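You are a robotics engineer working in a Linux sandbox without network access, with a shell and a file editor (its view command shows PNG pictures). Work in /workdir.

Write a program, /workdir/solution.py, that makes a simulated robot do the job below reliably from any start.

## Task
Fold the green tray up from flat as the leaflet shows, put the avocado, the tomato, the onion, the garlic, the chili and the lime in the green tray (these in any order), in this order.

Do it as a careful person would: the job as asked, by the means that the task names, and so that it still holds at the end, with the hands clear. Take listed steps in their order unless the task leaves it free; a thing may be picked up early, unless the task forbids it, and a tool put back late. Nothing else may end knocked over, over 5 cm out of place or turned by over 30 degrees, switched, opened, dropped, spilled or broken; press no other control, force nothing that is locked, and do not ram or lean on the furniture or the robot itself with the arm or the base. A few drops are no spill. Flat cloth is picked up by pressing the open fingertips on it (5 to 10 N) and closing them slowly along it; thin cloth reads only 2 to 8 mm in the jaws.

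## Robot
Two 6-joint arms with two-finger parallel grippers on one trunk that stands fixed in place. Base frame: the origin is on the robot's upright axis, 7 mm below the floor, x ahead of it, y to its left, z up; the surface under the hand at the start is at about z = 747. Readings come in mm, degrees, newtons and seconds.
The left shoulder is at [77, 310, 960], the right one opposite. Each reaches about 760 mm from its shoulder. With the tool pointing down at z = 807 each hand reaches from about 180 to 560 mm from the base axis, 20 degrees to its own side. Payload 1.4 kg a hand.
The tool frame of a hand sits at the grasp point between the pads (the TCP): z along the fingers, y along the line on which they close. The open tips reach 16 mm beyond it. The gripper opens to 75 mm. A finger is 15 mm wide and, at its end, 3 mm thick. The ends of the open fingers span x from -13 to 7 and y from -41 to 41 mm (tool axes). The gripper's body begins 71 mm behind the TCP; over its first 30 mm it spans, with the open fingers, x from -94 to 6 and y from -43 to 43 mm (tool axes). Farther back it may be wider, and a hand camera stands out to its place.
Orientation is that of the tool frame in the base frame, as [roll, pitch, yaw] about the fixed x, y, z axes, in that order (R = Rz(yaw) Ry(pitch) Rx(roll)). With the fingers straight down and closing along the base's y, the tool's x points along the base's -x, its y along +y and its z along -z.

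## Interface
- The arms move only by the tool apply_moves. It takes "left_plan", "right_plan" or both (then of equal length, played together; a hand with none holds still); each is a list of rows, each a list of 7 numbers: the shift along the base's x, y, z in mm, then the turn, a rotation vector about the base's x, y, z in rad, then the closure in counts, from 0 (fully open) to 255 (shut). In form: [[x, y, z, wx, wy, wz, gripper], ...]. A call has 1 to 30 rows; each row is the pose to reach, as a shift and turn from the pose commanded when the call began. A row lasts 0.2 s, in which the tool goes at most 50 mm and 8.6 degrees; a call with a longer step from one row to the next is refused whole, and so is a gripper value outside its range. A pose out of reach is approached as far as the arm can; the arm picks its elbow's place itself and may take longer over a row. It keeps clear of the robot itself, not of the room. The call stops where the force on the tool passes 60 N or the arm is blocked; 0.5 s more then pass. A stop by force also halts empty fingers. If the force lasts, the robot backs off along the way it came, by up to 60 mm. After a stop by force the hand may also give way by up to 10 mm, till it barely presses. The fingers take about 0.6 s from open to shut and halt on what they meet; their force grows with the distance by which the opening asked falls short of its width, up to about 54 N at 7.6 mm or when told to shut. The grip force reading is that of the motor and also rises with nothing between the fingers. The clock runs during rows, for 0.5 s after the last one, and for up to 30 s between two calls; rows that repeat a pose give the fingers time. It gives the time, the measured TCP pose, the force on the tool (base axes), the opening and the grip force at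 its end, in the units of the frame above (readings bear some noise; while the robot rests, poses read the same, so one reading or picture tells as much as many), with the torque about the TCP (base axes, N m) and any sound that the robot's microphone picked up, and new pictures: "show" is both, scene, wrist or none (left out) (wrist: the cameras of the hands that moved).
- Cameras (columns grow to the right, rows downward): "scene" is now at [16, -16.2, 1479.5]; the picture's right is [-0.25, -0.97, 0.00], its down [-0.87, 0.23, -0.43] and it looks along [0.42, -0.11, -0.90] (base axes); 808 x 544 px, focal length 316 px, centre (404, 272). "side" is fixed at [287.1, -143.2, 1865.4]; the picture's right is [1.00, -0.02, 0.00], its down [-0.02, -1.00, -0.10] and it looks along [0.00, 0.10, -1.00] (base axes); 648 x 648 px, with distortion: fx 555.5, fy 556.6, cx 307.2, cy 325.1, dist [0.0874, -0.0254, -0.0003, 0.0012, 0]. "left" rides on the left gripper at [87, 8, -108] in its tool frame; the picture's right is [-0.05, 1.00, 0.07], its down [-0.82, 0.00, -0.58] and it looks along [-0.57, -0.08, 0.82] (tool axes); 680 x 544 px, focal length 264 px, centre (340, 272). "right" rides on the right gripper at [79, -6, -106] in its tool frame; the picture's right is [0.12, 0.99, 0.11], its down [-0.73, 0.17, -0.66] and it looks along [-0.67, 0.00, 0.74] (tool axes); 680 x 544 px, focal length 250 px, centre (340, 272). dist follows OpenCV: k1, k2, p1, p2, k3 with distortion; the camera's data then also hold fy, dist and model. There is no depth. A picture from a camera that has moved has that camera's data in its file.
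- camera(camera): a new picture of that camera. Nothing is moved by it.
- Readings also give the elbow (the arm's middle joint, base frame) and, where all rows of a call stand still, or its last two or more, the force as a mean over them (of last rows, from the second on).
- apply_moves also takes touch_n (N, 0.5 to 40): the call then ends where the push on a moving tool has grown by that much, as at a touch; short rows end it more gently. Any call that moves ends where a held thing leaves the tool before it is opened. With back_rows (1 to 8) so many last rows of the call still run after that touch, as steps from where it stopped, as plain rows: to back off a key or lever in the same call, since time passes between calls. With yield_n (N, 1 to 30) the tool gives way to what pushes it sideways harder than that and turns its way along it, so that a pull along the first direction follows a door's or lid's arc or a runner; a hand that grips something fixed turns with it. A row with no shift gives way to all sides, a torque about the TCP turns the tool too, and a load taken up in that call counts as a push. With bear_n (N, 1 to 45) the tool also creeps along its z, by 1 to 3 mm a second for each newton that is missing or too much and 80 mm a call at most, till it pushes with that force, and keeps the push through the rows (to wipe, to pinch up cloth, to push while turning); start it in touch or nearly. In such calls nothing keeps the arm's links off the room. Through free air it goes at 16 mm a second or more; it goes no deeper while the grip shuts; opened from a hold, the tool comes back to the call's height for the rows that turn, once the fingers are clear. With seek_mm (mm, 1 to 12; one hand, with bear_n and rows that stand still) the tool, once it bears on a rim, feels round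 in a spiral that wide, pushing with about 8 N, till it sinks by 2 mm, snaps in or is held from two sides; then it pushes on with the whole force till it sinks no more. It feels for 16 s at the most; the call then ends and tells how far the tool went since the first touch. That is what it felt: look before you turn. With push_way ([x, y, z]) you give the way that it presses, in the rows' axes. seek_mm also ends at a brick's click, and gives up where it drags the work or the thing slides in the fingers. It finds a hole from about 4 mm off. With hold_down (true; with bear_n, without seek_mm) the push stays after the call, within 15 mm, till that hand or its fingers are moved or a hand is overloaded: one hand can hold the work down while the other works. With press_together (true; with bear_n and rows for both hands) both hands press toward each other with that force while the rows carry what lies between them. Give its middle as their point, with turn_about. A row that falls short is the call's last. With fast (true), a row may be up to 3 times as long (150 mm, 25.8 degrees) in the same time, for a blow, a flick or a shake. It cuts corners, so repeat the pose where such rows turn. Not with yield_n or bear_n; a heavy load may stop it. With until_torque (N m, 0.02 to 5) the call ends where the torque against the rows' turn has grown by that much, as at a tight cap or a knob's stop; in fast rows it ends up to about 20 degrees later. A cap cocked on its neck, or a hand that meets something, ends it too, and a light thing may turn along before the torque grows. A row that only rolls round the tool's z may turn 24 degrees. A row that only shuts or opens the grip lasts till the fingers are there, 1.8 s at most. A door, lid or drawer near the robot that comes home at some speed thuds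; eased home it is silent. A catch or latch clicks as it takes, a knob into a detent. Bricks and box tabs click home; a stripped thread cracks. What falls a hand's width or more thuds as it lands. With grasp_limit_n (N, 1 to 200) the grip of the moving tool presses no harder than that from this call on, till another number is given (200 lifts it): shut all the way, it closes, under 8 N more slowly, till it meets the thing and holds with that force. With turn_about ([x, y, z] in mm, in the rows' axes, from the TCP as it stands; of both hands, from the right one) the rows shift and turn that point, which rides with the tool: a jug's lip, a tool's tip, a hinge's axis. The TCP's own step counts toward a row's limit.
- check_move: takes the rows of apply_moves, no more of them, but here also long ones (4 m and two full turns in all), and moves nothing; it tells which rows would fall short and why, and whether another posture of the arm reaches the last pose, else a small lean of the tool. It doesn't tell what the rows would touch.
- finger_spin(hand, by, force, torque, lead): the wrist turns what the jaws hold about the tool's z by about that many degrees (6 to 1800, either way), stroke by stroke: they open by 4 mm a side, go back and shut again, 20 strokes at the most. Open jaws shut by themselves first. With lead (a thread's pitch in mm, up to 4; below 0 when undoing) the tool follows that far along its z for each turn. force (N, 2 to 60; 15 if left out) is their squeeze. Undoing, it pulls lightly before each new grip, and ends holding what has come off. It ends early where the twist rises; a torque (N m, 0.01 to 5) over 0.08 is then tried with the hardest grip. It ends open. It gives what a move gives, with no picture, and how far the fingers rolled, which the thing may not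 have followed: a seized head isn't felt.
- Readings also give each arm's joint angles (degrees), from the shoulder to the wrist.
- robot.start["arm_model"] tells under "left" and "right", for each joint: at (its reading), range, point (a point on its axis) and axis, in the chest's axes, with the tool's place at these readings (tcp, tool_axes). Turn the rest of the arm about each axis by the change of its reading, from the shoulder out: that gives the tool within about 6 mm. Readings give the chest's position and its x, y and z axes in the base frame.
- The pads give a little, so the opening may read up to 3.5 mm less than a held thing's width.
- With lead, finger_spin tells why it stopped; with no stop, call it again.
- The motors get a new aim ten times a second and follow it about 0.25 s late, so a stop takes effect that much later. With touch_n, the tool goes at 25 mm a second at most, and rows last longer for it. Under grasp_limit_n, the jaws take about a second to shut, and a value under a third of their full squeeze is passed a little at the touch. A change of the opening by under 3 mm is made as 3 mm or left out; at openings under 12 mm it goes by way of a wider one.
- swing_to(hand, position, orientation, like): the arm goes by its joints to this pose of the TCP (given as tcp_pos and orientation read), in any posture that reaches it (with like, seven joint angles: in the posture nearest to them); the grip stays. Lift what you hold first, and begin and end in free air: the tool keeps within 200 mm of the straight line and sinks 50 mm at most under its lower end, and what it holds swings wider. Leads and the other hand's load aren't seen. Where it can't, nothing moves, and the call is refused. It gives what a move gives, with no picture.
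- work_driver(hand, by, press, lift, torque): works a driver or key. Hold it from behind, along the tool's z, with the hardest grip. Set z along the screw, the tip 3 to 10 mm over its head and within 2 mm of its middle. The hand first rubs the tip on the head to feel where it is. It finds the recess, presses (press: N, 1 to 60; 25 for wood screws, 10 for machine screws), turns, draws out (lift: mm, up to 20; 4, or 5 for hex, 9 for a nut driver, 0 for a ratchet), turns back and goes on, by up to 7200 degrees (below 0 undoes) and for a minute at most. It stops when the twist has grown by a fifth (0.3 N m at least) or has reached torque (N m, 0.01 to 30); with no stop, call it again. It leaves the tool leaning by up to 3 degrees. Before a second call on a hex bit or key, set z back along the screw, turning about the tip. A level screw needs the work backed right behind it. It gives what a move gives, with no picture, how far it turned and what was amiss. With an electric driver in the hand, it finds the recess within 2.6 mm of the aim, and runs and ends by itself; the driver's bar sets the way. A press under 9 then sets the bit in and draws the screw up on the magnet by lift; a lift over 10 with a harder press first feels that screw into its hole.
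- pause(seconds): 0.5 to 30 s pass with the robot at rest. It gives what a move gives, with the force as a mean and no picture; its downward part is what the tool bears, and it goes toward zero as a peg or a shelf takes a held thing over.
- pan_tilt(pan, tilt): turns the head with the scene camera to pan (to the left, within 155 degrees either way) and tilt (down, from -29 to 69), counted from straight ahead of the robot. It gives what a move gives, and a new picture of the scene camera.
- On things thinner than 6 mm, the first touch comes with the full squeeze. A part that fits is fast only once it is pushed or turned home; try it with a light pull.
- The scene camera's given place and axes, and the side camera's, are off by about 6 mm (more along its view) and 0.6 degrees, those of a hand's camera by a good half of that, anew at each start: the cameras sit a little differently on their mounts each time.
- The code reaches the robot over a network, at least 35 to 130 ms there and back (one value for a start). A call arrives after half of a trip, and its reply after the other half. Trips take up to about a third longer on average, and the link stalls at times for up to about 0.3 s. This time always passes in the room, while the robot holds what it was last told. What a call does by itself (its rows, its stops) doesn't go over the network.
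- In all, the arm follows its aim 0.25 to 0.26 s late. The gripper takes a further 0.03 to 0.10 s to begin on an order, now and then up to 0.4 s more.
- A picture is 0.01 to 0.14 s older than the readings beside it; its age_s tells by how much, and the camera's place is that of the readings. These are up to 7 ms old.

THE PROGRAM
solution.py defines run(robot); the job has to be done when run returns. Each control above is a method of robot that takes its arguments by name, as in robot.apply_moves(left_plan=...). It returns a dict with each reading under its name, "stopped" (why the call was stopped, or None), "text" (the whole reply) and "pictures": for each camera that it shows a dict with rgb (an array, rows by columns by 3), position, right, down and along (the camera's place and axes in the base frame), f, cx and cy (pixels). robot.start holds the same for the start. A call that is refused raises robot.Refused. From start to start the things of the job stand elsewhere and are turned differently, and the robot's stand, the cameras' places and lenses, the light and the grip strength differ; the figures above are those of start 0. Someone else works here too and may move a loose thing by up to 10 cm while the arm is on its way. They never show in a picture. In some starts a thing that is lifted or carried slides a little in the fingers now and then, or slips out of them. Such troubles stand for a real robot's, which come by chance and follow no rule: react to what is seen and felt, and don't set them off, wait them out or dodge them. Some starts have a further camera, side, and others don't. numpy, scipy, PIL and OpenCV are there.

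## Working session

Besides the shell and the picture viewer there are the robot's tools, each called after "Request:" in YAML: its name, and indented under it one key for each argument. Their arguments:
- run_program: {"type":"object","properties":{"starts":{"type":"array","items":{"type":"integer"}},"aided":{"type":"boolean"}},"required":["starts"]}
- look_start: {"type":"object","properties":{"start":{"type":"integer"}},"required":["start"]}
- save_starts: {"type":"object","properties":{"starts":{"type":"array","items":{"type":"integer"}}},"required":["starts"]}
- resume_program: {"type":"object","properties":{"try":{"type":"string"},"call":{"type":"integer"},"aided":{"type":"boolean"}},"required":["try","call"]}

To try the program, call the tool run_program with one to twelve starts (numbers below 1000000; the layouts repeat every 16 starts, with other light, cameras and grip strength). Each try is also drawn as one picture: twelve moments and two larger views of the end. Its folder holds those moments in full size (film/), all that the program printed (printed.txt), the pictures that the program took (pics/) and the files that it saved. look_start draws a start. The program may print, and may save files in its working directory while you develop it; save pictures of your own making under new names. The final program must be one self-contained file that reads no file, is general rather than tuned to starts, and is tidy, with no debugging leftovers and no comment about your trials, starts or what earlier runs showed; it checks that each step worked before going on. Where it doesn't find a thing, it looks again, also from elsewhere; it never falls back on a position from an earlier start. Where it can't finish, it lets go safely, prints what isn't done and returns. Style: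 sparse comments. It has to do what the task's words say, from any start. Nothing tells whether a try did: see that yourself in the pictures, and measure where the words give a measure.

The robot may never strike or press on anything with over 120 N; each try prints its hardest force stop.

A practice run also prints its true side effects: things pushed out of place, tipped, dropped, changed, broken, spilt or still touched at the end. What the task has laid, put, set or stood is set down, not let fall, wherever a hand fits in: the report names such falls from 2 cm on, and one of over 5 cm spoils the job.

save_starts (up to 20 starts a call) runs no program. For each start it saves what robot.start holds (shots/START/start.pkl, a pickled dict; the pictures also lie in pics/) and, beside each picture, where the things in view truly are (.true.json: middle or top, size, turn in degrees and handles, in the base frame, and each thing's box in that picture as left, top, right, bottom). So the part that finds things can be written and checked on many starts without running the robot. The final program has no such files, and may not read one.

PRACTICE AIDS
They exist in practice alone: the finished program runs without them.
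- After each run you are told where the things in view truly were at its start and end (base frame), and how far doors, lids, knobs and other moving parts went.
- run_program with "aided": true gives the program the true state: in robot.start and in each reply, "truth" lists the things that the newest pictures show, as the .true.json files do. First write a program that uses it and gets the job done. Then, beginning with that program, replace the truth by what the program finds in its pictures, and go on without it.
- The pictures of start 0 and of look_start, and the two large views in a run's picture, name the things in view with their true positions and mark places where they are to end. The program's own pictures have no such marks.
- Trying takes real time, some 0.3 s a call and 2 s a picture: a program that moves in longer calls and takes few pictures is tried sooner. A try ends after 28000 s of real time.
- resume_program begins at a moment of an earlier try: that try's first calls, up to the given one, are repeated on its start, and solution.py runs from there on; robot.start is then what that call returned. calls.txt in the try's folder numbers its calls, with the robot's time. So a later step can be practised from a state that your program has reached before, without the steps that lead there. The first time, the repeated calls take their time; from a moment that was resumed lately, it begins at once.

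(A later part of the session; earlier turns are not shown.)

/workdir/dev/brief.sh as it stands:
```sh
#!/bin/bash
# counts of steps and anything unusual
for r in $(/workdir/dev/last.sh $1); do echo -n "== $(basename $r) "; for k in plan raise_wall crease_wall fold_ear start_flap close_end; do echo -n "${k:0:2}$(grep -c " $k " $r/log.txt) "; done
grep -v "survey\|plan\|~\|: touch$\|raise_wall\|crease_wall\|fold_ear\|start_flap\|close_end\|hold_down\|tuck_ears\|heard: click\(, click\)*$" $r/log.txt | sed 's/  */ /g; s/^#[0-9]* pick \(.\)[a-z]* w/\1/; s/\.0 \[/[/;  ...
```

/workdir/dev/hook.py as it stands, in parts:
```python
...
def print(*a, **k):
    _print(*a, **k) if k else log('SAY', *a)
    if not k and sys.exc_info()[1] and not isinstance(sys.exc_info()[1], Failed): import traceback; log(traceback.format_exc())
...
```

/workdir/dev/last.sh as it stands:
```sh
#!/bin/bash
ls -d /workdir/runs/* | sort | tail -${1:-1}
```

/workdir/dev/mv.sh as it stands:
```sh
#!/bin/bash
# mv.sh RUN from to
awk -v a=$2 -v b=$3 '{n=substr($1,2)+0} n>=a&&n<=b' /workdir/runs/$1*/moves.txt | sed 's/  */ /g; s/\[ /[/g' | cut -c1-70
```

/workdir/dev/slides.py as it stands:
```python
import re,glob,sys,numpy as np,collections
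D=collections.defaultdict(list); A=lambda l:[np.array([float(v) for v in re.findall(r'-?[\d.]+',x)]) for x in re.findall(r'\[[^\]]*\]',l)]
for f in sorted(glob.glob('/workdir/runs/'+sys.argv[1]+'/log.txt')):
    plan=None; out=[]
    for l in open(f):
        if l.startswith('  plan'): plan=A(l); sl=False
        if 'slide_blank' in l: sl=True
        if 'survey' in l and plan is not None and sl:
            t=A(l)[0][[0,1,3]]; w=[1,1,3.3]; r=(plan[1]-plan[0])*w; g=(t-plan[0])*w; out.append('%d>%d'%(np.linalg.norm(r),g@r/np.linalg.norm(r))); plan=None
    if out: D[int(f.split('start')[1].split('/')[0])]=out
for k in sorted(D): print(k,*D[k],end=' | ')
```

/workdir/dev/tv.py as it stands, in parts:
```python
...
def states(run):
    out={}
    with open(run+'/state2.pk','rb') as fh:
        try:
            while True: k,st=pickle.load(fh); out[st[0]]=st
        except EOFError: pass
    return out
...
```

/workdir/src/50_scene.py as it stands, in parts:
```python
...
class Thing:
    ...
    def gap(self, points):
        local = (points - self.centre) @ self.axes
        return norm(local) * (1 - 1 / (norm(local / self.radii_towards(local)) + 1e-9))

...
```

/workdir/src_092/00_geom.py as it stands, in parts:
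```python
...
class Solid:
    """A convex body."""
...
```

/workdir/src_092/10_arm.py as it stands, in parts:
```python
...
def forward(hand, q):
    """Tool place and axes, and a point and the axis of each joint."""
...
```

Request:
run_program:
  starts: [33,3,36,37,38,39,40,44]
  aided: true

```text
start 33: the program ran to its end; ended at 910 s after 505 calls; force stops 0; side effects: none; picture: runs/097_start33/film.png
truly, at the start (base frame, mm): green tray middle [446.0, 11.0, 746.0], turned -64.0 degrees; avocado middle [643.0, 235.0, 771.0], turned -98.0 degrees; green tray inside top [450.0, 13.0, 747.0], turned -64.0 degrees; tomato middle [520.0, -429.0, 763.0], turned -92.0 degrees; onion middle [410.0, -456.0, 769.0], turned 20.0 degrees; garlic middle [759.0, -372.0, 766.0], turned -17.0 degrees; chili middle [523.0, 235.0, 755.0], turned -115.0 degrees; lime middle [500.0, 404.0, 765.0], turned -1.0 degrees; green tray left inner wall middle [350.0, 208.0, 746.0], turned to 0.0 degrees (shut 90.0, open 0.0); green tray left wall top middle [363.0, 182.0, 746.0], turned to 0.0 degrees (shut 90.0, open 0.0); green tray left back ear middle [473.0, 212.0, 746.0], turned to 0.0 degrees (shut 90.0, open 0.0); green tray left outer wall middle [376.0, 155.0, 746.0], turned to 0.0 degrees (shut 90.0, open 0.0); green tray left front ear middle [272.0, 114.0, 746.0], turned to 0.0 degrees (shut 90.0, open 0.0); green tray right front ear middle [420.0, -190.0, 746.0], turned to 0.0 degrees (shut 90.0, open 0.0)
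truly, at the end (base frame, mm): green tray middle [376.0, -11.0, 746.0], turned -83.0 degrees; avocado middle [392.0, 58.0, 774.0], turned -76.0 degrees; green tray inside top [380.0, -10.0, 747.0], turned -83.0 degrees; tomato middle [339.0, -85.0, 766.0], turned -61.0 degrees; onion middle [414.0, -94.0, 772.0], turned 141.0 degrees; garlic middle [434.0, -47.0, 769.0], turned 132.0 degrees; chili middle [328.0, 65.0, 758.0], turned 130.0 degrees; lime middle [326.0, -6.0, 768.0], turned 2.0 degrees; green tray right front ear middle [344.0, -146.0, 771.0], turned to 89.7 degrees (shut 90.0, open 0.0); green tray right wall top middle [391.0, -140.0, 799.0], turned to 89.6 degrees (shut 90.0, open 0.0); green tray left wall top middle [360.0, 119.0, 799.0], turned to 89.3 degrees (shut 90.0, open 0.0); green tray right outer wall middle [392.0, -143.0, 772.0], turned to 89.5 degrees (shut 90.0, open 0.0); green tray right inner wall middle [391.0, -136.0, 773.0], turned to 89.6 degrees (shut 90.0, open 0.0); green tray left outer wall middle [360.0, 122.0, 772.0], turned to 89.5 degrees (shut 90.0, open 0.0); green tray left front ear middle [313.0, 113.0, 771.0], turned to 89.7 degrees (shut 90.0, open 0.0); green tray left inner wall middle [361.0, 115.0, 773.0], turned to 89.9 degrees (shut 90.0, open 0.0)
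truly, parts that move: green tray left inner wall turns from 90 (shut) to 0 (open) degrees: 0 at the start, 0 to 110.1 on the way, 89.9 at the end; green tray left wall top turns from 90 (shut) to 0 (open) degrees: 0 at the start, 0 to 98.5 on the way, 89.3 at the end; green tray left back ear turns from 90 (shut) to 0 (open) degrees: 0 at the start, -25.1 to 156.4 on the way, 89.7 at the end; green tray left outer wall turns from 90 (shut) to 0 (open) degrees: 0 at the start, 0 to 90.9 on the way, 89.5 at the end; green tray left front ear turns from 90 (shut) to 0 (open) degrees: 0 at the start, -8.2 to 155 on the way, 89.7 at the end; green tray right front ear turns from 90 (shut) to 0 (open) degrees: 0 at the start, -20 to 155.3 on the way, 89.7 at the end; green tray right inner wall turns from 90 (shut) to 0 (open) degrees: 0 at the start, 0 to 111 on the way, 89.6 at the end; green tray right wall top turns from 90 (shut) to 0 (open) degrees: 0 at the start, 0 to 98.8 on the way, 89.6 at the end

start 3: the program ran to its end; ended at 950 s after 512 calls; force stops 0; side effects: none; picture: runs/097_start3/film.png
truly, at the start (base frame, mm): green tray middle [382.0, -29.0, 746.0], turned 94.0 degrees; avocado middle [399.0, 370.0, 772.0], turned 105.0 degrees; green tray inside top [378.0, -29.0, 748.0], turned 94.0 degrees; tomato middle [398.0, -356.0, 766.0], turned -92.0 degrees; onion middle [302.0, -308.0, 774.0], turned 109.0 degrees; garlic middle [579.0, -528.0, 766.0], turned 151.0 degrees; chili middle [569.0, 189.0, 754.0], turned -22.0 degrees; lime middle [351.0, 259.0, 766.0], turned 17.0 degrees; green tray right outer wall middle [370.0, 131.0, 746.0], turned to 0.0 degrees (shut 90.0, open 0.0); green tray right back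 ear middle [258.0, 132.0, 746.0], turned to 0.0 degrees (shut 90.0, open 0.0); green tray right wall top middle [368.0, 161.0, 746.0], turned to 0.0 degrees (shut 90.0, open 0.0); green tray right inner wall middle [365.0, 190.0, 746.0], turned to 0.0 degrees (shut 90.0, open 0.0); green tray back wall middle [269.0, -37.0, 746.0], turned to 0.0 degrees (shut 90.0, open 0.0); green tray left back ear middle [283.0, -206.0, 746.0], turned to 0.0 degrees (shut 90.0, open 0.0); green tray left wall top middle [396.0, -218.0, 746.0], turned to 0.0 degrees (shut 90.0, open 0.0); green tray left inner wall middle [398.0, -247.0, 746.0], turned to 0.0 degrees (shut 90.0, open 0.0)
truly, at the end (base frame, mm): green tray middle [396.0, -38.0, 746.0], turned 97.0 degrees; avocado middle [361.0, 20.0, 775.0], turned -17.0 degrees; green tray inside top [392.0, -39.0, 748.0], turned 97.0 degrees; tomato middle [375.0, -122.0, 769.0], turned 33.0 degrees; onion middle [444.0, -101.0, 777.0], turned 118.0 degrees; garlic middle [359.0, -72.0, 769.0], turned 173.0 degrees; chili middle [444.0, -13.0, 757.0], turned -102.0 degrees; lime middle [418.0, 44.0, 769.0], turned -109.0 degrees; green tray left back ear middle [364.0, -173.0, 772.0], turned to 89.7 degrees (shut 90.0, open 0.0); green tray left wall top middle [411.0, -168.0, 799.0], turned to 89.9 degrees (shut 90.0, open 0.0); green tray left outer wall middle [412.0, -171.0, 773.0], turned to 89.5 degrees (shut 90.0, open 0.0); green tray left inner wall middle [411.0, -164.0, 773.0], turned to 89.4 degrees (shut 90.0, open 0.0); green tray left front ear middle [459.0, -162.0, 772.0], turned to 89.7 degrees (shut 90.0, open 0.0); green tray right wall top middle [381.0, 91.0, 799.0], turned to 90.1 degrees (shut 90.0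, open 0.0); green tray right outer wall middle [381.0, 94.0, 773.0], turned to 89.5 degrees (shut 90.0, open 0.0); green tray right back ear middle [334.0, 86.0, 772.0], turned to 89.7 degrees (shut 90.0, open 0.0)
truly, parts that move: green tray right outer wall turns from 90 (shut) to 0 (open) degrees: 0 at the start, 0 to 92.6 on the way, 89.5 at the end; green tray right back ear turns from 90 (shut) to 0 (open) degrees: 0 at the start, -13.7 to 151.4 on the way, 89.7 at the end; green tray right wall top turns from 90 (shut) to 0 (open) degrees: 0 at the start, 0 to 98 on the way, 90.1 at the end; green tray right inner wall turns from 90 (shut) to 0 (open) degrees: 0 at the start, 0 to 110.5 on the way, 89.1 at the end; green tray back wall turns from 90 (shut) to 0 (open) degrees: 0 at the start, 0 to 141.2 on the way, 89.3 at the end; green tray left back ear turns from 90 (shut) to 0 (open) degrees: 0 at the start, -13.7 to 155.4 on the way, 89.7 at the end; green tray left wall top turns from 90 (shut) to 0 (open) degrees: 0 at the start, 0 to 98.2 on the way, 89.9 at the end; green tray left inner wall turns from 90 (shut) to 0 (open) degrees: 0 at the start, 0 to 109.9 on the way, 89.4 at the end

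start 36: the program ran to its end; ended at 879 s after 485 calls; force stops 0; side effects: none; picture: runs/097_start36/film.png
truly, at the start (base frame, mm): green tray middle [331.0, 140.0, 746.0], turned -53.0 degrees; avocado middle [529.0, 498.0, 771.0], turned 78.0 degrees; green tray inside top [335.0, 142.0, 748.0], turned -53.0 degrees; tomato middle [549.0, -182.0, 764.0], turned -92.0 degrees; onion middle [644.0, -305.0, 772.0], turned 61.0 degrees; garlic middle [343.0, -215.0, 766.0], turned -149.0 degrees; chili middle [297.0, 494.0, 756.0], turned 114.0 degrees; lime middle [399.0, 489.0, 768.0], turned -35.0 degrees; green tray right front ear middle [342.0, -63.0, 746.0], turned to 0.0 degrees (shut 90.0, open 0.0); green tray left outer wall middle [236.0, 268.0, 746.0], turned to 0.0 degrees (shut 90.0, open 0.0); green tray front wall middle [240.0, 72.0, 746.0], turned to 0.0 degrees (shut 90.0, open 0.0); green tray left back ear middle [320.0, 342.0, 746.0], turned to 0.0 degrees (shut 90.0, open 0.0); green tray left wall top middle [218.0, 292.0, 746.0], turned to 0.0 degrees (shut 90.0, open 0.0); green tray back wall middle [422.0, 207.0, 746.0], turned to 0.0 degrees (shut 90.0, open 0.0); green tray left inner wall middle [201.0, 316.0, 746.0], turned to 0.0 degrees (shut 90.0, open 0.0); green tray right outer wall middle [427.0, 11.0, 746.0], turned to 0.0 degrees (shut 90.0, open 0.0)
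truly, at the end (base frame, mm): green tray middle [368.0, 84.0, 746.0], turned -84.0 degrees; avocado middle [384.0, 158.0, 774.0], turned -108.0 degrees; green tray inside top [372.0, 85.0, 748.0], turned -84.0 degrees; tomato middle [347.0, -4.0, 767.0], turned 52.0 degrees; onion middle [384.0, 77.0, 775.0], turned 36.0 degrees; garlic middle [409.0, 21.0, 769.0], turned -164.0 degrees; chili middle [316.0, 150.0, 759.0], turned -76.0 degrees; lime middle [324.0, 74.0, 771.0], turned -5.0 degrees; green tray left wall top middle [354.0, 214.0, 799.0], turned to 90.6 degrees (shut 90.0, open 0.0); green tray left outer wall middle [353.0, 217.0, 773.0], turned to 89.5 degrees (shut 90.0, open 0.0); green tray left front ear middle [307.0, 208.0, 772.0], turned to 89.7 degrees (shut 90.0, open 0.0); green tray left inner wall middle [354.0, 210.0, 773.0], turned to 88.6 degrees (shut 90.0, open 0.0); green tray left back ear middle [401.0, 219.0, 772.0], turned to 89.7 degrees (shut 90.0, open 0.0); green tray front wall middle [282.0, 75.0, 773.0], turned to 89.4 degrees (shut 90.0, open 0.0)
truly, parts that move: green tray right front ear turns from 90 (shut) to 0 (open) degrees: 0 at the start, -11.9 to 154.7 on the way, 89.7 at the end; green tray left outer wall turns from 90 (shut) to 0 (open) degrees: 0 at the start, 0 to 90.9 on the way, 89.5 at the end; green tray front wall turns from 90 (shut) to 0 (open) degrees: 0 at the start, 0 to 140.4 on the way, 89.4 at the end; green tray left back ear turns from 90 (shut) to 0 (open) degrees: 0 at the start, -23.8 to 158.1 on the way, 89.7 at the end; green tray left wall top turns from 90 (shut) to 0 (open) degrees: 0 at the start, 0 to 98.5 on the way, 90.6 at the end; green tray back wall turns from 90 (shut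) to 0 (open) degrees: 0 at the start, 0 to 144.7 on the way, 89.4 at the end; green tray left inner wall turns from 90 (shut) to 0 (open) degrees: 0 at the start, 0 to 110.8 on the way, 88.6 at the end; green tray right outer wall turns from 90 (shut) to 0 (open) degrees: 0 at the start, 0 to 90.5 on the way, 89.5 at the end

start 37: the program ran to its end; ended at 1118 s after 631 calls; force stops 0; side effects: none; picture: runs/097_start37/film.png
truly, at the start (base frame, mm): green tray middle [444.0, 46.0, 738.0], turned 75.0 degrees; avocado middle [274.0, 443.0, 765.0], turned 54.0 degrees; green tray inside top [440.0, 47.0, 740.0], turned 75.0 degrees; tomato middle [691.0, -188.0, 757.0], turned -44.0 degrees; onion middle [778.0, -310.0, 765.0], turned 145.0 degrees; garlic middle [543.0, -276.0, 759.0], turned -124.0 degrees; chili middle [344.0, 343.0, 748.0], turned -121.0 degrees; lime middle [560.0, 506.0, 758.0], turned 15.0 degrees; green tray right back ear middle [379.0, 237.0, 738.0], turned to 0.0 degrees (shut 90.0, open 0.0); green tray back wall middle [334.0, 74.0, 738.0], turned to 0.0 degrees (shut 90.0, open 0.0); green tray right outer wall middle [484.0, 200.0, 738.0], turned to 0.0 degrees (shut 90.0, open 0.0); green tray right wall top middle [492.0, 229.0, 738.0], turned to 0.0 degrees (shut 90.0, open 0.0); green tray right inner wall middle [499.0, 258.0, 738.0], turned to 0.0 degrees (shut 90.0, open 0.0); green tray right front ear middle [595.0, 181.0, 738.0], turned to 0.0 degrees (shut 90.0, open 0.0); green tray front wall middle [553.0, 17.0, 738.0], turned to 0.0 degrees (shut 90.0, open 0.0); green tray left back ear middle [293.0, -90.0, 738.0], turned to 0.0 degrees (shut 90.0, open 0.0)
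truly, at the end (base frame, mm): green tray middle [394.0, 36.0, 738.0], turned 92.0 degrees; avocado middle [370.0, 97.0, 768.0], turned -58.0 degrees; green tray inside top [390.0, 36.0, 740.0], turned 92.0 degrees; tomato middle [422.0, -33.0, 760.0], turned -54.0 degrees; onion middle [443.0, 23.0, 769.0], turned -92.0 degrees; garlic middle [366.0, -58.0, 762.0], turned -35.0 degrees; chili middle [435.0, 111.0, 751.0], turned 93.0 degrees; lime middle [345.0, 32.0, 761.0], turned -36.0 degrees; green tray right wall top middle [390.0, 166.0, 792.0], turned to 81.4 degrees (shut 90.0, open 0.0); green tray right back ear middle [343.0, 164.0, 764.0], turned to 89.7 degrees (shut 90.0, open 0.0); green tray right outer wall middle [390.0, 169.0, 765.0], turned to 89.5 degrees (shut 90.0, open 0.0); green tray right inner wall middle [390.0, 162.0, 766.0], turned to 97.8 degrees (shut 90.0, open 0.0); green tray right front ear middle [438.0, 167.0, 764.0], turned to 89.7 degrees (shut 90.0, open 0.0); green tray left wall top middle [398.0, -95.0, 792.0], turned to 89.7 degrees (shut 90.0, open 0.0); green tray left back ear middle [351.0, -96.0, 764.0], turned to 89.7 degrees (shut 90.0, open 0.0); green tray left outer wall middle [398.0, -98.0, 765.0], turned to 89.5 degrees (shut 90.0, open 0.0)
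truly, parts that move: green tray right back ear turns from 90 (shut) to 0 (open) degrees: 0 at the start, -9 to 152.4 on the way, 89.7 at the end; green tray back wall turns from 90 (shut) to 0 (open) degrees: 0 at the start, 0 to 139 on the way, 89.4 at the end; green tray right outer wall turns from 90 (shut) to 0 (open) degrees: 0 at the start, 0 to 94.5 on the way, 89.5 at the end; green tray right wall top turns from 90 (shut) to 0 (open) degrees: 0 at the start, 0 to 98.6 on the way, 81.4 at the end; green tray right inner wall turns from 90 (shut) to 0 (open) degrees: 0 at the start, 0 to 109.8 on the way, 97.8 at the end; green tray right front ear turns from 90 (shut) to 0 (open) degrees: 0 at the start, -17.8 to 155.3 on the way, 89.7 at the end; green tray front wall turns from 90 (shut) to 0 (open) degrees: 0 at the start, 0 to 142.6 on the way, 89.4 at the end; green tray left back ear turns from 90 (shut) to 0 (open) degrees: 0 at the start, -0.8 to 153.3 on the way, 89.7 at the end

start 38: the program ran to its end; ended at 878 s after 490 calls; force stops 0; side effects: none; picture: runs/097_start38/film.png
truly, at the start (base frame, mm): green tray middle [393.0, -8.0, 735.0], turned -68.0 degrees; avocado middle [553.0, 333.0, 761.0], turned -124.0 degrees; green tray inside top [397.0, -6.0, 737.0], turned -68.0 degrees; tomato middle [610.0, -233.0, 754.0], turned -93.0 degrees; onion middle [467.0, -336.0, 760.0], turned 80.0 degrees; garlic middle [562.0, -420.0, 755.0], turned -166.0 degrees; chili middle [215.0, 333.0, 744.0], turned -28.0 degrees; lime middle [367.0, 326.0, 756.0], turned 6.0 degrees; green tray left wall top middle [322.0, 168.0, 735.0], turned to 0.0 degrees (shut 90.0, open 0.0); green tray left inner wall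 middle [311.0, 195.0, 735.0], turned to 0.0 degrees (shut 90.0, open 0.0); green tray left outer wall middle [333.0, 140.0, 735.0], turned to 0.0 degrees (shut 90.0, open 0.0); green tray left back ear middle [433.0, 191.0, 735.0], turned to 0.0 degrees (shut 90.0, open 0.0); green tray left front ear middle [226.0, 107.0, 735.0], turned to 0.0 degrees (shut 90.0, open 0.0); green tray back wall middle [498.0, 35.0, 735.0], turned to 0.0 degrees (shut 90.0, open 0.0); green tray front wall middle [288.0, -50.0, 735.0], turned to 0.0 degrees (shut 90.0, open 0.0); green tray right front ear middle [353.0, -207.0, 735.0], turned to 0.0 degrees (shut 90.0, open 0.0)
truly, at the end (base frame, mm): green tray middle [385.0, 15.0, 735.0], turned -90.0 degrees; avocado middle [403.0, 86.0, 764.0], turned -180.0 degrees; green tray inside top [389.0, 15.0, 737.0], turned -90.0 degrees; tomato middle [418.0, -11.0, 757.0], turned 47.0 degrees; onion middle [341.0, -63.0, 763.0], turned 73.0 degrees; garlic middle [413.0, -71.0, 758.0], turned 7.0 degrees; chili middle [323.0, 84.0, 747.0], turned -84.0 degrees; lime middle [342.0, 27.0, 759.0], turned -29.0 degrees; green tray left wall top middle [385.0, 146.0, 788.0], turned to 89.2 degrees (shut 90.0, open 0.0); green tray left front ear middle [337.0, 145.0, 761.0], turned to 89.7 degrees (shut 90.0, open 0.0); green tray left outer wall middle [385.0, 149.0, 762.0], turned to 89.5 degrees (shut 90.0, open 0.0); green tray left inner wall middle [385.0, 142.0, 762.0], turned to 90.0 degrees (shut 90.0, open 0.0); green tray right wall top middle [385.0, -115.0, 788.0], turned to 90.5 degrees (shut 90.0, open 0.0); green tray left back ear middle [432.0, 146.0, 761.0], turned to 89.7 degrees (shut 90.0, open 0.0); green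 tray right front ear middle [338.0, -115.0, 761.0], turned to 89.7 degrees (shut 90.0, open 0.0); green tray right outer wall middle [385.0, -118.0, 762.0], turned to 89.5 degrees (shut 90.0, open 0.0)
truly, parts that move: green tray left wall top turns from 90 (shut) to 0 (open) degrees: 0 at the start, 0 to 98.5 on the way, 89.2 at the end; green tray left inner wall turns from 90 (shut) to 0 (open) degrees: 0 at the start, 0 to 110.9 on the way, 90 at the end; green tray left outer wall turns from 90 (shut) to 0 (open) degrees: 0 at the start, 0 to 90.1 on the way, 89.5 at the end; green tray left back ear turns from 90 (shut) to 0 (open) degrees: 0 at the start, -24.6 to 156.2 on the way, 89.7 at the end; green tray left front ear turns from 90 (shut) to 0 (open) degrees: 0 at the start, -14.2 to 153.2 on the way, 89.7 at the end; green tray back wall turns from 90 (shut) to 0 (open) degrees: 0 at the start, 0 to 145.1 on the way, 89.4 at the end; green tray front wall turns from 90 (shut) to 0 (open) degrees: 0 at the start, 0 to 141.5 on the way, 89.4 at the end; green tray right front ear turns from 90 (shut) to 0 (open) degrees: 0 at the start, -0.9 to 153.9 on the way, 89.7 at the end

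start 39: the program ran to its end; ended at 933 s after 520 calls; force stops 0; side effects: none; picture: runs/097_start39/film.png
truly, at the start (base frame, mm): green tray middle [497.0, -57.0, 742.0], turned -93.0 degrees; avocado middle [633.0, 425.0, 768.0], turned -23.0 degrees; green tray inside top [501.0, -58.0, 743.0], turned -93.0 degrees; tomato middle [533.0, -403.0, 761.0], turned -107.0 degrees; onion middle [358.0, -442.0, 767.0], turned -68.0 degrees; garlic middle [367.0, -357.0, 762.0], turned -166.0 degrees; chili middle [453.0, 284.0, 751.0], turned 117.0 degrees; lime middle [572.0, 285.0, 763.0], turned 24.0 degrees; green tray right inner wall middle [484.0, -276.0, 742.0], turned to 0.0 degrees (shut 90.0, open 0.0); green tray right front ear middle [376.0, -220.0, 742.0], turned to 0.0 degrees (shut 90.0, open 0.0); green tray right wall top middle [486.0, -247.0, 742.0], turned to 0.0 degrees (shut 90.0, open 0.0); green tray left front ear middle [395.0, 118.0, 742.0], turned to 0.0 degrees (shut 90.0, open 0.0); green tray left inner wall middle [510.0, 161.0, 742.0], turned to 0.0 degrees (shut 90.0, open 0.0); green tray right outer wall middle [488.0, -217.0, 742.0], turned to 0.0 degrees (shut 90.0, open 0.0); green tray left wall top middle [508.0, 132.0, 742.0], turned to 0.0 degrees (shut 90.0, open 0.0)
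truly, at the end (base frame, mm): green tray middle [379.0, -41.0, 742.0], turned -87.0 degrees; avocado middle [394.0, 21.0, 771.0], turned -110.0 degrees; green tray inside top [383.0, -41.0, 743.0], turned -87.0 degrees; tomato middle [340.0, -112.0, 764.0], turned -82.0 degrees; onion middle [420.0, -107.0, 770.0], turned -31.0 degrees; garlic middle [402.0, -53.0, 765.0], turned -64.0 degrees; chili middle [327.0, 34.0, 754.0], turned 89.0 degrees; lime middle [324.0, -43.0, 766.0], turned 27.0 degrees; green tray right wall top middle [385.0, -171.0, 795.0], turned to 87.3 degrees (shut 90.0, open 0.0); green tray right front ear middle [337.0, -173.0, 767.0], turned to 89.7 degrees (shut 90.0, open 0.0); green tray right outer wall middle [385.0, -175.0, 768.0], turned to 89.5 degrees (shut 90.0, open 0.0); green tray right inner wall middle [385.0, -167.0, 769.0], turned to 91.9 degrees (shut 90.0, open 0.0); green tray right back ear middle [432.0, -169.0, 767.0], turned to 89.7 degrees (shut 90.0, open 0.0); green tray left wall top middle [372.0, 89.0, 795.0], turned to 88.2 degrees (shut 90.0, open 0.0); green tray left front ear middle [325.0, 87.0, 767.0], turned to 89.7 degrees (shut 90.0, open 0.0); green tray left outer wall middle [372.0, 92.0, 768.0], turned to 89.5 degrees (shut 90.0, open 0.0)
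truly, parts that move: green tray right inner wall turns from 90 (shut) to 0 (open) degrees: 0 at the start, 0 to 109.2 on the way, 91.9 at the end; green tray right front ear turns from 90 (shut) to 0 (open) degrees: 0 at the start, -10.6 to 155.5 on the way, 89.7 at the end; green tray right wall top turns from 90 (shut) to 0 (open) degrees: 0 at the start, 0 to 98.3 on the way, 87.3 at the end; green tray left front ear turns from 90 (shut) to 0 (open) degrees: 0 at the start, -10.6 to 152.9 on the way, 89.7 at the end; green tray left inner wall turns from 90 (shut) to 0 (open) degrees: 0 at the start, 0 to 109.2 on the way, 91 at the end; green tray right outer wall turns from 90 (shut) to 0 (open) degrees: 0 at the start, 0 to 90 on the way, 89.5 at the end; green tray left wall top turns from 90 (shut) to 0 (open) degrees: 0 at the start, 0 to 98.9 on the way, 88.2 at the end; green tray right back ear turns from 90 (shut) to 0 (open) degrees: 0 at the start, -24.9 to 155.9 on the way, 89.7 at the end

start 40: the program ran to its end; ended at 895 s after 521 calls; force stops 0; side effects: none; picture: runs/097_start40/film.png
truly, at the start (base frame, mm): green tray middle [345.0, 58.0, 749.0], turned -78.0 degrees; avocado middle [688.0, 188.0, 776.0], turned 128.0 degrees; green tray inside top [349.0, 59.0, 751.0], turned -78.0 degrees; tomato middle [532.0, -367.0, 770.0], turned -120.0 degrees; onion middle [513.0, -198.0, 773.0], turned 95.0 degrees; garlic middle [257.0, -401.0, 769.0], turned 173.0 degrees; chili middle [561.0, 274.0, 759.0], turned -8.0 degrees; lime middle [413.0, 361.0, 769.0], turned 1.0 degrees; green tray left outer wall middle [313.0, 215.0, 749.0], turned to 0.0 degrees (shut 90.0, open 0.0); green tray left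 wall top middle [307.0, 244.0, 749.0], turned to 0.0 degrees (shut 90.0, open 0.0); green tray front wall middle [234.0, 36.0, 749.0], turned to 0.0 degrees (shut 90.0, open 0.0); green tray left front ear middle [201.0, 202.0, 749.0], turned to 0.0 degrees (shut 90.0, open 0.0); green tray left inner wall middle [301.0, 273.0, 749.0], turned to 0.0 degrees (shut 90.0, open 0.0); green tray back wall middle [456.0, 81.0, 749.0], turned to 0.0 degrees (shut 90.0, open 0.0); green tray left back ear middle [420.0, 247.0, 749.0], turned to 0.0 degrees (shut 90.0, open 0.0); green tray right outer wall middle [377.0, -98.0, 749.0], turned to 0.0 degrees (shut 90.0, open 0.0)
truly, at the end (base frame, mm): green tray middle [377.0, 53.0, 749.0], turned -86.0 degrees; avocado middle [388.0, 67.0, 779.0], turned -179.0 degrees; green tray inside top [381.0, 53.0, 751.0], turned -86.0 degrees; tomato middle [351.0, -37.0, 773.0], turned -9.0 degrees; onion middle [423.0, -18.0, 776.0], turned 86.0 degrees; garlic middle [338.0, 36.0, 772.0], turned -156.0 degrees; chili middle [416.0, 139.0, 762.0], turned -117.0 degrees; lime middle [324.0, 125.0, 772.0], turned -4.0 degrees; green tray left wall top middle [368.0, 182.0, 802.0], turned to 91.8 degrees (shut 90.0, open 0.0); green tray left front ear middle [320.0, 179.0, 775.0], turned to 89.7 degrees (shut 90.0, open 0.0); green tray left outer wall middle [367.0, 186.0, 776.0], turned to 89.5 degrees (shut 90.0, open 0.0); green tray left inner wall middle [368.0, 179.0, 776.0], turned to 87.4 degrees (shut 90.0, open 0.0); green tray left back ear middle [415.0, 186.0, 775.0], turned to 89.7 degrees (shut 90.0, open 0.0); green tray right wall top middle [387.0, -77.0, 802.0], turned to 92.9 degrees (shut 90.0, open 0.0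); green tray right front ear middle [339.0, -81.0, 775.0], turned to 89.7 degrees (shut 90.0, open 0.0); green tray right outer wall middle [387.0, -81.0, 776.0], turned to 89.5 degrees (shut 90.0, open 0.0)
truly, parts that move: green tray left outer wall turns from 90 (shut) to 0 (open) degrees: 0 at the start, 0 to 92.3 on the way, 89.5 at the end; green tray left wall top turns from 90 (shut) to 0 (open) degrees: 0 at the start, 0 to 98.1 on the way, 91.8 at the end; green tray front wall turns from 90 (shut) to 0 (open) degrees: 0 at the start, 0 to 140.9 on the way, 89.3 at the end; green tray left front ear turns from 90 (shut) to 0 (open) degrees: 0 at the start, -13 to 154.1 on the way, 89.7 at the end; green tray left inner wall turns from 90 (shut) to 0 (open) degrees: 0 at the start, 0 to 110.2 on the way, 87.4 at the end; green tray back wall turns from 90 (shut) to 0 (open) degrees: 0 at the start, 0 to 145.4 on the way, 89.3 at the end; green tray left back ear turns from 90 (shut) to 0 (open) degrees: 0 at the start, -25.5 to 157.1 on the way, 89.7 at the end; green tray right outer wall turns from 90 (shut) to 0 (open) degrees: 0 at the start, 0 to 90.5 on the way, 89.5 at the end

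start 44: the program ran to its end; ended at 888 s after 490 calls; force stops 0; side effects: none; picture: runs/097_start44/film.png
truly, at the start (base frame, mm): green tray middle [407.0, -23.0, 739.0], turned -117.0 degrees; avocado middle [616.0, 276.0, 762.0], turned 5.0 degrees; green tray inside top [410.0, -25.0, 740.0], turned -117.0 degrees; tomato middle [511.0, -301.0, 759.0], turned -95.0 degrees; onion middle [229.0, -385.0, 764.0], turned -151.0 degrees; garlic middle [401.0, -374.0, 759.0], turned -16.0 degrees; chili middle [698.0, 406.0, 747.0], turned -62.0 degrees; lime middle [447.0, 395.0, 759.0], turned -55.0 degrees; green tray right wall top middle [320.0, -192.0, 739.0], turned to 0.0 degrees (shut 90.0, open 0.0); green tray right outer wall middle [334.0, -166.0, 739.0], turned to 0.0 degrees (shut 90.0, open 0.0); green tray right inner wall middle [307.0, -218.0, 739.0], turned to 0.0 degrees (shut 90.0, open 0.0); green tray right back ear middle [429.0, -225.0, 739.0], turned to 0.0 degrees (shut 90.0, open 0.0); green tray right front ear middle [230.0, -123.0, 739.0], turned to 0.0 degrees (shut 90.0, open 0.0); green tray back wall middle [507.0, -75.0, 739.0], turned to 0.0 degrees (shut 90.0, open 0.0); green tray front wall middle [306.0, 28.0, 739.0], turned to 0.0 degrees (shut 90.0, open 0.0); leaflet middle [703.0, -54.0, 870.0], turned -98.0 degrees
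truly, at the end (base frame, mm): green tray middle [384.0, -40.0, 739.0], turned -91.0 degrees; avocado middle [364.0, 37.0, 765.0], turned -53.0 degrees; green tray inside top [388.0, -40.0, 740.0], turned -91.0 degrees; tomato middle [350.0, -128.0, 762.0], turned 15.0 degrees; onion middle [347.0, -43.0, 767.0], turned -118.0 degrees; garlic middle [411.0, -108.0, 762.0], turned -4.0 degrees; chili middle [423.0, -23.0, 750.0], turned -173.0 degrees; lime middle [435.0, 27.0, 762.0], turned -18.0 degrees; green tray right wall top middle [381.0, -170.0, 792.0], turned to 84.1 degrees (shut 90.0, open 0.0); green tray right front ear middle [334.0, -169.0, 764.0], turned to 89.7 degrees (shut 90.0, open 0.0); green tray right outer wall middle [381.0, -173.0, 765.0], turned to 89.5 degrees (shut 90.0, open 0.0); green tray right inner wall middle [382.0, -166.0, 766.0], turned to 95.0 degrees (shut 90.0, open 0.0); green tray right back ear middle [429.0, -171.0, 764.0], turned to 89.7 degrees (shut 90.0, open 0.0); green tray left wall top middle [387.0, 91.0, 792.0], turned to 83.8 degrees (shut 90.0, open 0.0); green tray left front ear middle [340.0, 92.0, 764.0], turned to 89.7 degrees (shut 90.0, open 0.0); green tray left outer wall middle [388.0, 94.0, 765.0], turned to 89.5 degrees (shut 90.0, open 0.0)
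truly, parts that move: green tray right wall top turns from 90 (shut) to 0 (open) degrees: 0 at the start, 0 to 99 on the way, 84.1 at the end; green tray right outer wall turns from 90 (shut) to 0 (open) degrees: 0 at the start, 0 to 90.5 on the way, 89.5 at the end; green tray right inner wall turns from 90 (shut) to 0 (open) degrees: 0 at the start, 0 to 110.8 on the way, 95 at the end; green tray right back ear turns from 90 (shut) to 0 (open) degrees: 0 at the start, -20.3 to 157.6 on the way, 89.7 at the end; green tray right front ear turns from 90 (shut) to 0 (open) degrees: 0 at the start, -11.6 to 153.2 on the way, 89.7 at the end; green tray back wall turns from 90 (shut) to 0 (open) degrees: 0 at the start, 0 to 143.5 on the way, 89.4 at the end; green tray front wall turns from 90 (shut) to 0 (open) degrees: 0 at the start, 0 to 140.2 on the way, 89.4 at the end; green tray left front ear turns from 90 (shut) to 0 (open) degrees: 0 at the start, -11.6 to 152.1 on the way, 89.7 at the end
```

```bash
cd /workdir && dev/brief.sh 8; python3 dev/slides.py '097*'; echo; grep -v "~" runs/097_start37/log.txt | sed -n '/start_flap/,/survey/p' | cut -c1-150 | head -70
```

```text
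== 097_start3 pl4 ra3 cr2 fo4 st2 cl7  #320 stopped in row 2 (right hand): the held thing left the tool;a52.5 57[-7,0,-3];t50.2 54[-4,0,-3];l41.2 44[-5,0,-3];o53.9 56[-4,0,-2];g42.3 48[-1,0,8];c23.5 25[3,0,10];SAY The tray is folded and packed.;
== 097_start33 pl4 ra2 cr2 fo4 st2 cl6  #268 stopped in row 2 (left hand): the held thing left the tool;c24.9 27[-5,0,6];a52.1 57[-6,0,-2];l42.0 44[-7,0,-4];t50.6 55[-4,0,-2];o47.7 49[-6,0,-3];g45.5 48[8,0,7];SAY The tray is folded and packed.;
== 097_start36 pl4 ra2 cr2 fo4 st2 cl6  #165 the left forearm leant on something, up to 22 N; #166 the left forearm leant on something, up to 13 N;a51.5 56[-6,0,-4];c25.7 28[-5,0,7];l44.6 47[-6,0,-4];t48.4 52[-6,0,-2];g45.9 48[-6,0,-1];o50.2 52[-11,0,-3];SAY The tray is folded and packed.;
== 097_start37 pl7 ra4 cr2 fo4 st2 cl7 a55.9 59[-6,0,-4];c24.5 27[-5,0,7];g46.6 48[-6,0,0];l40.3 43[-3,0,-1];t54.5 58[-6,0,-2];o53.3 55[-2,0,2];SAY The tray is folded and packed.;
== 097_start38 pl4 ra2 cr2 fo4 st2 cl6 a53.8 57[-7,0,-5];c16.8 27[-10,0,9];l43.9 45[-6,0,-3];o48.2 51[-6,0,-4];g46.1 48[-5,0,1];t46.6 50[-4,0,2];SAY The tray is folded and packed.;
== 097_start39 pl5 ra3 cr2 fo4 st2 cl6 c26.4 28[-6,0,7];a55.9 59[-7,0,-3];t53.2 56[-5,0,-4];o50.9 53[-6,0,-5];l45.1 46[-5,0,-2];g47.2 48[-6,0,0];SAY The tray is folded and packed.;
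== 097_start40 pl4 ra2 cr2 fo4 st2 cl8  #259 stopped in row 2 (left hand): the held thing left the tool;c26.4 28[-4,0,9];l40.2 43[-6,0,-2];t51.6 55[-6,0,-1];o46.2 49[-8,0,-3];g45.4 48[-7,0,-1];a57.6 60[-2,0,2];SAY The tray is folded and packed.;
== 097_start44 pl4 ra2 cr2 fo4 st2 cl6  #296 stopped in row 2 (right hand): the held thing left the tool;a48.4 52[-6,0,-1];t46.6 52[-7,0,-3];l44.0 45[-5,0,-2];g47.8 48[-6,0,-1];o50.0 52[-6,0,-4];c15.3 25[-11,0,11];SAY The tray is folded and packed.;
3 41>34 55>52 | 33 120>126 75>72 | 36 105>102 68>65 | 37 97>81 18>35 16>13 40>24 18>21 | 38 79>74 44>42 | 39 136>140 35>31 19>24 | 40 26>26 34>30 | 44 97>91 32>28 | 
#358 start_flap r 281/5 B81 rb82(81) F80 rf80(80) Ro27 Rt0(1) Ri4(1) T[389  36 743   2] tip[   1 -170  110] w0 F[-1  0  1]
#363 hold_down r 283/3 Ro27(27) T[389  37 743   1] tip[   0 -171  110] w0 F[-1 -1  0]
#382 start_flap l 299/5 B80 lb81(81) Lo27(27) Lt1(1) Li2(1) F79 lf80 T[388  37 742   1] tip[  2 172 111] w0 F[-1 -1 -1]
#384 close_end l 294/11 B80 lb81(81) Lo27 Lt-4(1) Li7(1) F79 lf80(80) T[387  37 743   1] tip[  1 171 111] w0 F[ 2  0 -1]
#392 close_end l 176/3 B83 lb82(82) Lo54(50) Lt-12(36) Li45(1) F84 lf82 T[388  34 743   1] tip[  1 172 109] w0 F[ 3 -1  0]
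  #405 heard: click, click
#410 close_end l 205/0 B88 lb90(90) Lo89(90) Lt90(80) Li90(99) F88 lf90 T[388  36 742   1] tip[  1 168 111] w0 F[2 0 2]
#420 close_end l 202/0 Lt90(81) Li90(98) lf90(90) T[387  35 742   1] tip[  0 172 111] w0 F[ 2 -1  0]
#425 hold_down l 204/0 B88(88) Lt90(81) Li90(98) F88(87) T[386  34 742   1] tip[  0 171 111] w0 F[0 0 0]
#431 close_end r 258/1 B88 rb81 Lt90(81) Li90(98) F88 rf80 Ro26(26) Rt-8(1) Ri13(1) T[388  36 742   1] tip[  -2 -177  112] w0 F[-3 -1 -1]
  #444 heard: click, click
#449 close_end r 193/0 B89 rb90 Lt90(81) Li90(98) F90 rf90 Ro88(90) Rt90(80) Ri90(100) T[392  37 742   2] tip[  -5 -170  109] w0 F[ 4  2 -1]
#459 close_end r 193/0 Lt90(81) Li90(98) Rt90(90) Ri90(90) T[390  38 742   2] tip[   1 -169  112] w0 F[3 1 0]
#466 survey T [393,38,742,2]  a[-9,-3]0.6 c[-4,3]0.9 g[-1,2]0.6 l[-5,4]0.4 o[2,2]0.7 t[1,2]0.8
```

```bash
cd /workdir && for r in runs/097_start37 runs/097_start44 runs/097_start39; do grep "press_rim" $r/moves.txt | cut -d' ' -f1,3- | tr '\n' ';' | sed 's/  */ /g; s/w0.0 //g'; echo; done; for r in runs/09[027]_*; do echo -n "$(basename $r | cut -c2-3,10-): "; grep -o "[LR]t9[01]([0-9]*)" $r/log.txt | sed 's/t9.//' | tr -d '()' | uniq | awk '!s[$0]++' | tr '\n' ' '; echo -n '| '; done
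```

```text
#411 l [ 0 169 112] g38 [-1 0 0];#412 l [ 0 128 82] g39 [-2 2 0];#413 l [ -1 129 60] g38 [-1 0 0];#414 l [ -3 128 55] g39 [-2 1 7];#415 l [ -2 126 55] g38 [-1 0 13];#416 l [ -1 130 58] g39 [0 0 0];#450 r [ 0 -170 110] g39 [2 1 0];#451 r [ -3 -131 79] g39 [-4 -2 0];#452 r [ 0 -129 59] g39 [-1 0 0];#453 r [ 1 -128 58] g39 [ 1 0 13];#454 r [ -1 -127 57] g39 [-2 0 18];#455 r [ 0 -129 59] g39 [ 3 2 -1];
#269 l [ 0 170 110] g38 [1 0 1];#270 l [ 0 130 81] g38 [-3 2 0];#271 l [ -1 129 60] g38 [0 0 0];#272 l [ 0 127 56] g38 [ 1 -1 10];#273 l [ 0 127 56] g38 [ 1 -1 13];#274 l [ 0 129 59] g38 [-1 0 0];#310 r [ -1 -170 109] g38 [2 1 0];#311 r [ -1 -128 79] g38 [-3 -2 0];#312 r [ -1 -129 60] g38 [ 0 -1 1];#313 r [ -1 -126 57] g38 [ 0 1 11];#314 r [ -3 -126 56] g38 [-2 0 14];#315 r [ -2 -130 59] g39 [ 0 1 -1];
#306 l [ 0 170 109] g38 [ 1 -1 -1];#307 l [ 1 129 81] g37 [-2 1 1];#308 l [ 1 129 60] g37 [0 0 0];#309 l [ -2 129 57] g37 [-2 1 10];#310 l [ -1 128 57] g37 [-1 1 16];#311 l [ 0 130 58] g37 [-1 2 -1];#345 r [ 1 -170 109] g37 [0 0 0];#346 r [ 0 -129 80] g37 [-3 -2 0];#347 r [ 0 -129 60] g37 [0 0 1];#348 r [ 2 -126 57] g38 [ 2 1 12];#349 r [ -1 -127 56] g37 [-1 0 16];#350 r [ 0 -129 57] g37 [-1 -1 -1];
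901: L79 L91 R78 R90 | 9012: L80 L90 R78 R90 | 903: L75 L90 R75 R89 | 904: L77 L89 R80 R81 | 905: L77 L89 R76 R91 | 906: L79 L87 R80 R87 | 907: L79 L91 R78 R93 | 908: L81 L88 R80 R89 | 9213: L76 L89 R76 R90 | 9232: L80 L88 R80 R89 | 9234: L80 L87 R80 R89 | 9241: L76 L90 R80 R90 | 9242: L80 L89 R80 R90 | 9243: L70 L75 L90 R76 R90 | 9246: L80 L85 R80 R88 | 9247: L75 L93 R76 R92 | 973: L75 L90 R76 R90 | 9733: L80 L89 R80 R90 | 9736: L77 L91 R80 R89 | 9737: L80 L81 R80 R90 | 9738: L76 L89 R77 R90 | 9739: L80 L88 R80 R87 | 9740: L76 L92 R70 R74 R93 | 9744: L80 L84 R80 R84 | 
```

```bash
cd /workdir && grep -n -B6 -A4 "leant" runs/097_start36/log.txt | cut -c1-170; dev/mv.sh 097_start36 158 170 2>/dev/null | head -20; grep -l "leant" runs/09[027]_*/log.txt; cat runs/097_start36/printed.txt | tail -3
```

```text
35-#125 hold_down r 391/12 rb-12(-10) T[380  80 746   6] tip[   0 -171  110] w0 F[-3 -1  0]
36-#132 ~pry l 177/43 T[380  80 746   6] tip[-151  -29   23] w66 F[0 0 1]
37-#143 raise_wall l 313/2 F45(45) T[387  82 746   4] tip[-44 184 110] w0 F[-2 -1  0]
38-#151 crease_wall l 295/2 F84(83) lf-1(-1) rf-20 T[387  81 746   4] tip[-32 187 110] w0 F[-2  0  0]
39-#157 hold_down r 351/12 rf-2(-1) T[385  82 746   4] tip[   1 -170  108] w0 F[3 2 0]
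40-#163 tuck_ears l 332/8 lb-11 lf-2 T[385  83 746   4] tip[ -1 169 111] w0 F[-3  0  0]
41:  #165 the left forearm leant on something, up to 22 N
42:  #166 the left forearm leant on something, up to 13 N
43-#172 fold_ear l 281/8 B83 lb82(82) T[385  83 746   4] tip[  1 171 111] w0 F[3 0 0]
44-#181 fold_ear l 263/10 B82(83) lf81(80) T[384  83 746   4] tip[  0 169 113] w0 F[-3  0  0]
45-#186 hold_down l 264/13 F82(82) T[383  82 746   4] tip[  0 171 112] w0 F[1 1 0]
46-#192 tuck_ears r 349/7 rb-11 rf-1 T[384  82 747   4] tip[  -1 -172  110] w0 F[-3 -1  1]
#158 hold_down r [-1 -85 104] w0.0 g45 [0 -1 1]
#159 hold_down r [0 -85 15] w0.0 g45 [1 0 2]
#160 hold_down r [0 -85 3] w0.0 g45 [-2 -1 2]
#161 hold_down r [-1 -86 0] w0.0 g45 [1 1 26]
#162 inspect l [-1 170 111] w0.0 g46 [-3 0 0]
#164 fold_ear l [118 172 90] w0.0 g45 [-4 -1 0]
#165 fold_ear l [64 174 35] w0.0 g46 [-3 0 5]
#165 fold_ear r [-1 -86 0] w0.0 g46 [-1 0 28]
#166 fold_ear l [39 133 27] w0.0 g46 [4 1 0]
#166 fold_ear r [-1 -86 0] w0.0 g45 [0 1 27]
#167 fold_ear l [54 96 28] w0.0 g46 [3 1 -1]
#167 fold_ear r [-1 -86 0] w0.0 g45 [0 1 27]
#168 fold_ear l [65 86 26] w0.0 g45 [-1 2 2]
#168 fold_ear r [-2 -86 0] w0.0 g45 [-1 1 26]
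#169 fold_ear l [50 167 94] w0.0 g46 [0 0 -1]
#169 fold_ear r [-1 -86 0] w0.0 g46 [0 1 26]
#170 rise l [424 254 850] w0.0 g46 [-1 1 -1]
runs/090_start4/log.txt
runs/097_start36/log.txt
```

```bash
cd /workdir && grep -n -A1 -B1 "leant" runs/090_start4/log.txt | cut -c1-150; cat dev/tv.py | head -40; ls runs/097_start36/film | head -20; sed -n 163,168p runs/097_start36/calls.txt | cut -c1-200
```

```text
36-#143 tuck_ears l 349/12 lb-8 lf-1 T[380  72 747   4] tip[  0 167 110] w0 F[0 1 0]
37:  #145 the left forearm leant on something, up to 16 N | stopped in row 11 (left hand): the arm was blocked (forearm on something outside); the com
38-SAY Beginning a step anew: stopped in row 11 (left hand): the arm was blocked (forearm on something outside); the commanded pose is now the measure
# tv.py 'glob of view files' [cam filter] : find things in saved views
exec(open('/workdir/dev/base.py').read())
VEG=('avocado','lime','chili','tomato','onion','garlic')
def states(run):
    out={}
    with open(run+'/state2.pk','rb') as fh:
        try:
            while True: k,st=pickle.load(fh); out[st[0]]=st
        except EOFError: pass
    return out
_S={}
def load(f):
    cam,r,shift,ranges,(x,cov,cg)=pickle.load(open(f,'rb')); p=r['pictures'][cam]; p['rgb']=cv2.imdecode(p['rgb'],1)
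    B=Belief(); B.x,B.cov,B.card=x,cov,cg; v=B.place(View(cam,r)); run=os.path.dirname(f)
    if run not in _S: _S[run]=states(run)
    k=_S[run][max(_S[run])][2].get('body',[0,None,None]); truth={t['name']:t for t in r.get('truth',[])}
    tr=_S[run][int(f[-6:-3])][1].get('green tray'); off=B.x[:3]-tr['centre']+1.5*Z if tr else 0*Z
    return B,v,k[1] and Solid(*k[1]),k[2],truth,off
SPH=unit(np.random.randn(800,3))
def draw(v,things):
    im=v.reading['pictures'][v.name]['rgb'][...,::-1].copy()
    for t in things:
        if t: cv2.polylines(im,[cv2.convexHull((v.project(t.centre+SPH*t.radii_towards(SPH)@t.axes.T)*16).astype(np.int32))],True,(255,0,255),1,cv2.LINE_AA,4); cv2.putText(im,t.name[0],tuple((v.project(t.centre)+12).astype(int).tolist()),0,.6,(255,0,0),2)
    return im
if __name__=='__main__':
    ims=[]
    for f in sorted(glob.glob('/workdir/runs/'+sys.argv[1]+'/view*.pk')):
        B,v,leaf,edge,truth,off=load(f)
        if v.name=='scene': continue
        p,R=B.tool(v.name,v.reading); n=min((k for k in VEG if k in truth),key=lambda k:norm(p+110*R[:,2]-truth[k]['centre']))
        t0=time.time(); g=Tabletop(v,B,leaf).find(n); t=truth[n]
        print(f[14:-3],n,g and ((g.centre-off-t['centre']).round(),(2*g.radii-t['size']).round(),round((g.yaw-t['yaw']+90)%180-90)),'%.1f'%(time.time()-t0))
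        c=np.clip(v.project(np.array(t['centre'])+off).astype(int),90,[590,454]); ims.append(draw(v,[g])[c[1]-90:c[1]+90,c[0]-90:c[0]+90])
    grid(ims,6,200)
00_0s.png
01_43s.png
02_103s.png
03_175s.png
04_236s.png
05_370s.png
06_566s.png
07_635s.png
08_686s.png
09_770s.png
10_866s.png
11_879s.png
163 307.7 s camera
164 309.5 s apply_moves
165 312.6 s apply_moves
166 314.8 s apply_moves
167 316.6 s apply_moves
168 318.0 s apply_moves
```

```bash
cd /workdir && cat > /tmp/a.py <<'E'
__name__='x'; exec(open('/workdir/dev/tv.py').read())
for run,ns in (('097_start36',(163,164,165,166,167)),('090_start4',(143,144,145))):
    S=states('/workdir/runs/'+run)
    sv={(int(l.split()[0]),int(l.split()[1])):np.array(l.split()[3:],float) for l in open('/workdir/runs/%s/servo.txt'%run)}
    st=S[ns[1]]; leaf=Solid(*st[2]['body'][1]); print(run,leaf.points.round(),st[1].get('leaflet'))
    print([ (k,v['centre'],v.get('size')) for k,v in st[1].items() if 'tray' not in k])
    for n in ns:
        if (n,1) in sv:
            q=sv[n,1][6:12]; p,R,pts,ax=forward('left',q)
            print(n,q.round(),pts[2:5].round().tolist(),leaf.gap(pts[2:5]).round(),leaf.gap(pts[4]+50*ax[4]).round())
E
python3 /tmp/a.py
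```

```text
097_start36 [[ 663.  -86.  746.]
 [ 806.  -29. 1011.]
 [ 505.  312.  746.]
 [ 647.  368. 1011.]
 [ 840.  -15.  746.]
 [ 681.  382.  746.]] {'name': 'leaflet', 'centre': [654.0, 147.0, 877.0], 'size': [420.0, 193.0, 265.0], 'yaw': -69.0, 'tilt': 0, 'foot_top_z': [745.0, 1010.0]}
[('avocado', [529.0, 498.0, 771.0], [88.0, 56.0, 53.0]), ('tomato', [549.0, -182.0, 764.0], [52.0, 52.0, 38.0]), ('onion', [644.0, -305.0, 772.0], [51.0, 52.0, 53.0]), ('garlic', [343.0, -215.0, 766.0], [48.0, 48.0, 43.0]), ('chili', [297.0, 494.0, 756.0], [89.0, 28.0, 22.0]), ('lime', [399.0, 489.0, 768.0], [56.0, 47.0, 45.0]), ('leaflet', [654.0, 147.0, 877.0], [420.0, 193.0, 265.0])]
164 [ -1.  44.  73.  68.  62. -89.] [[263.0, 303.0, 1150.0], [509.0, 307.0, 1092.0], [502.0, 307.0, 1018.0]] [399. 171. 140.] 97.0
165 [ -1.  55.  71.  78.  61. -90.] [[296.0, 306.0, 1111.0], [530.0, 312.0, 1017.0], [501.0, 311.0, 949.0]] [352. 115. 104.] 57.0
166 [  5.  37. 101.  48.  60. -83.] [[239.0, 284.0, 1170.0], [445.0, 266.0, 1026.0], [437.0, 267.0, 952.0]] [434. 202. 172.] 130.0
167 [ 11.  32. 109.  31.  63. -76.] [[218.0, 269.0, 1183.0], [413.0, 230.0, 1028.0], [422.0, 228.0, 954.0]] [463. 241. 197.] 164.0
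090_start4 [[ 656.  -86.  747.]
 [ 798.  -30. 1012.]
 [ 496.  311.  747.]
 [ 638.  368. 1012.]
 [ 832.  -16.  747.]
 [ 673.  382.  747.]] {'name': 'leaflet', 'centre': [654.0, 147.0, 877.0], 'size': [420.0, 193.0, 265.0], 'yaw': -69.0, 'tilt': 0, 'foot_top_z': [745.0, 1010.0]}
[('avocado', [529.0, 498.0, 771.0], [88.0, 56.0, 53.0]), ('tomato', [549.0, -182.0, 764.0], [52.0, 52.0, 38.0]), ('onion', [644.0, -305.0, 772.0], [51.0, 52.0, 53.0]), ('garlic', [343.0, -215.0, 766.0], [48.0, 48.0, 43.0]), ('chili', [297.0, 494.0, 756.0], [89.0, 28.0, 22.0]), ('lime', [399.0, 489.0, 768.0], [56.0, 47.0, 45.0]), ('leaflet', [654.0, 147.0, 877.0], [420.0, 193.0, 265.0])]
144 [  0.  42.  76.  66.  62. -87.] [[258.0, 299.0, 1155.0], [502.0, 297.0, 1091.0], [496.0, 297.0, 1017.0]] [399. 172. 140.] 98.0
145 [ -1.  58.  66.  76.  62. -88.] [[304.0, 303.0, 1099.0], [540.0, 306.0, 1010.0], [514.0, 305.0, 941.0]] [333.  98.  85.] 38.0
```

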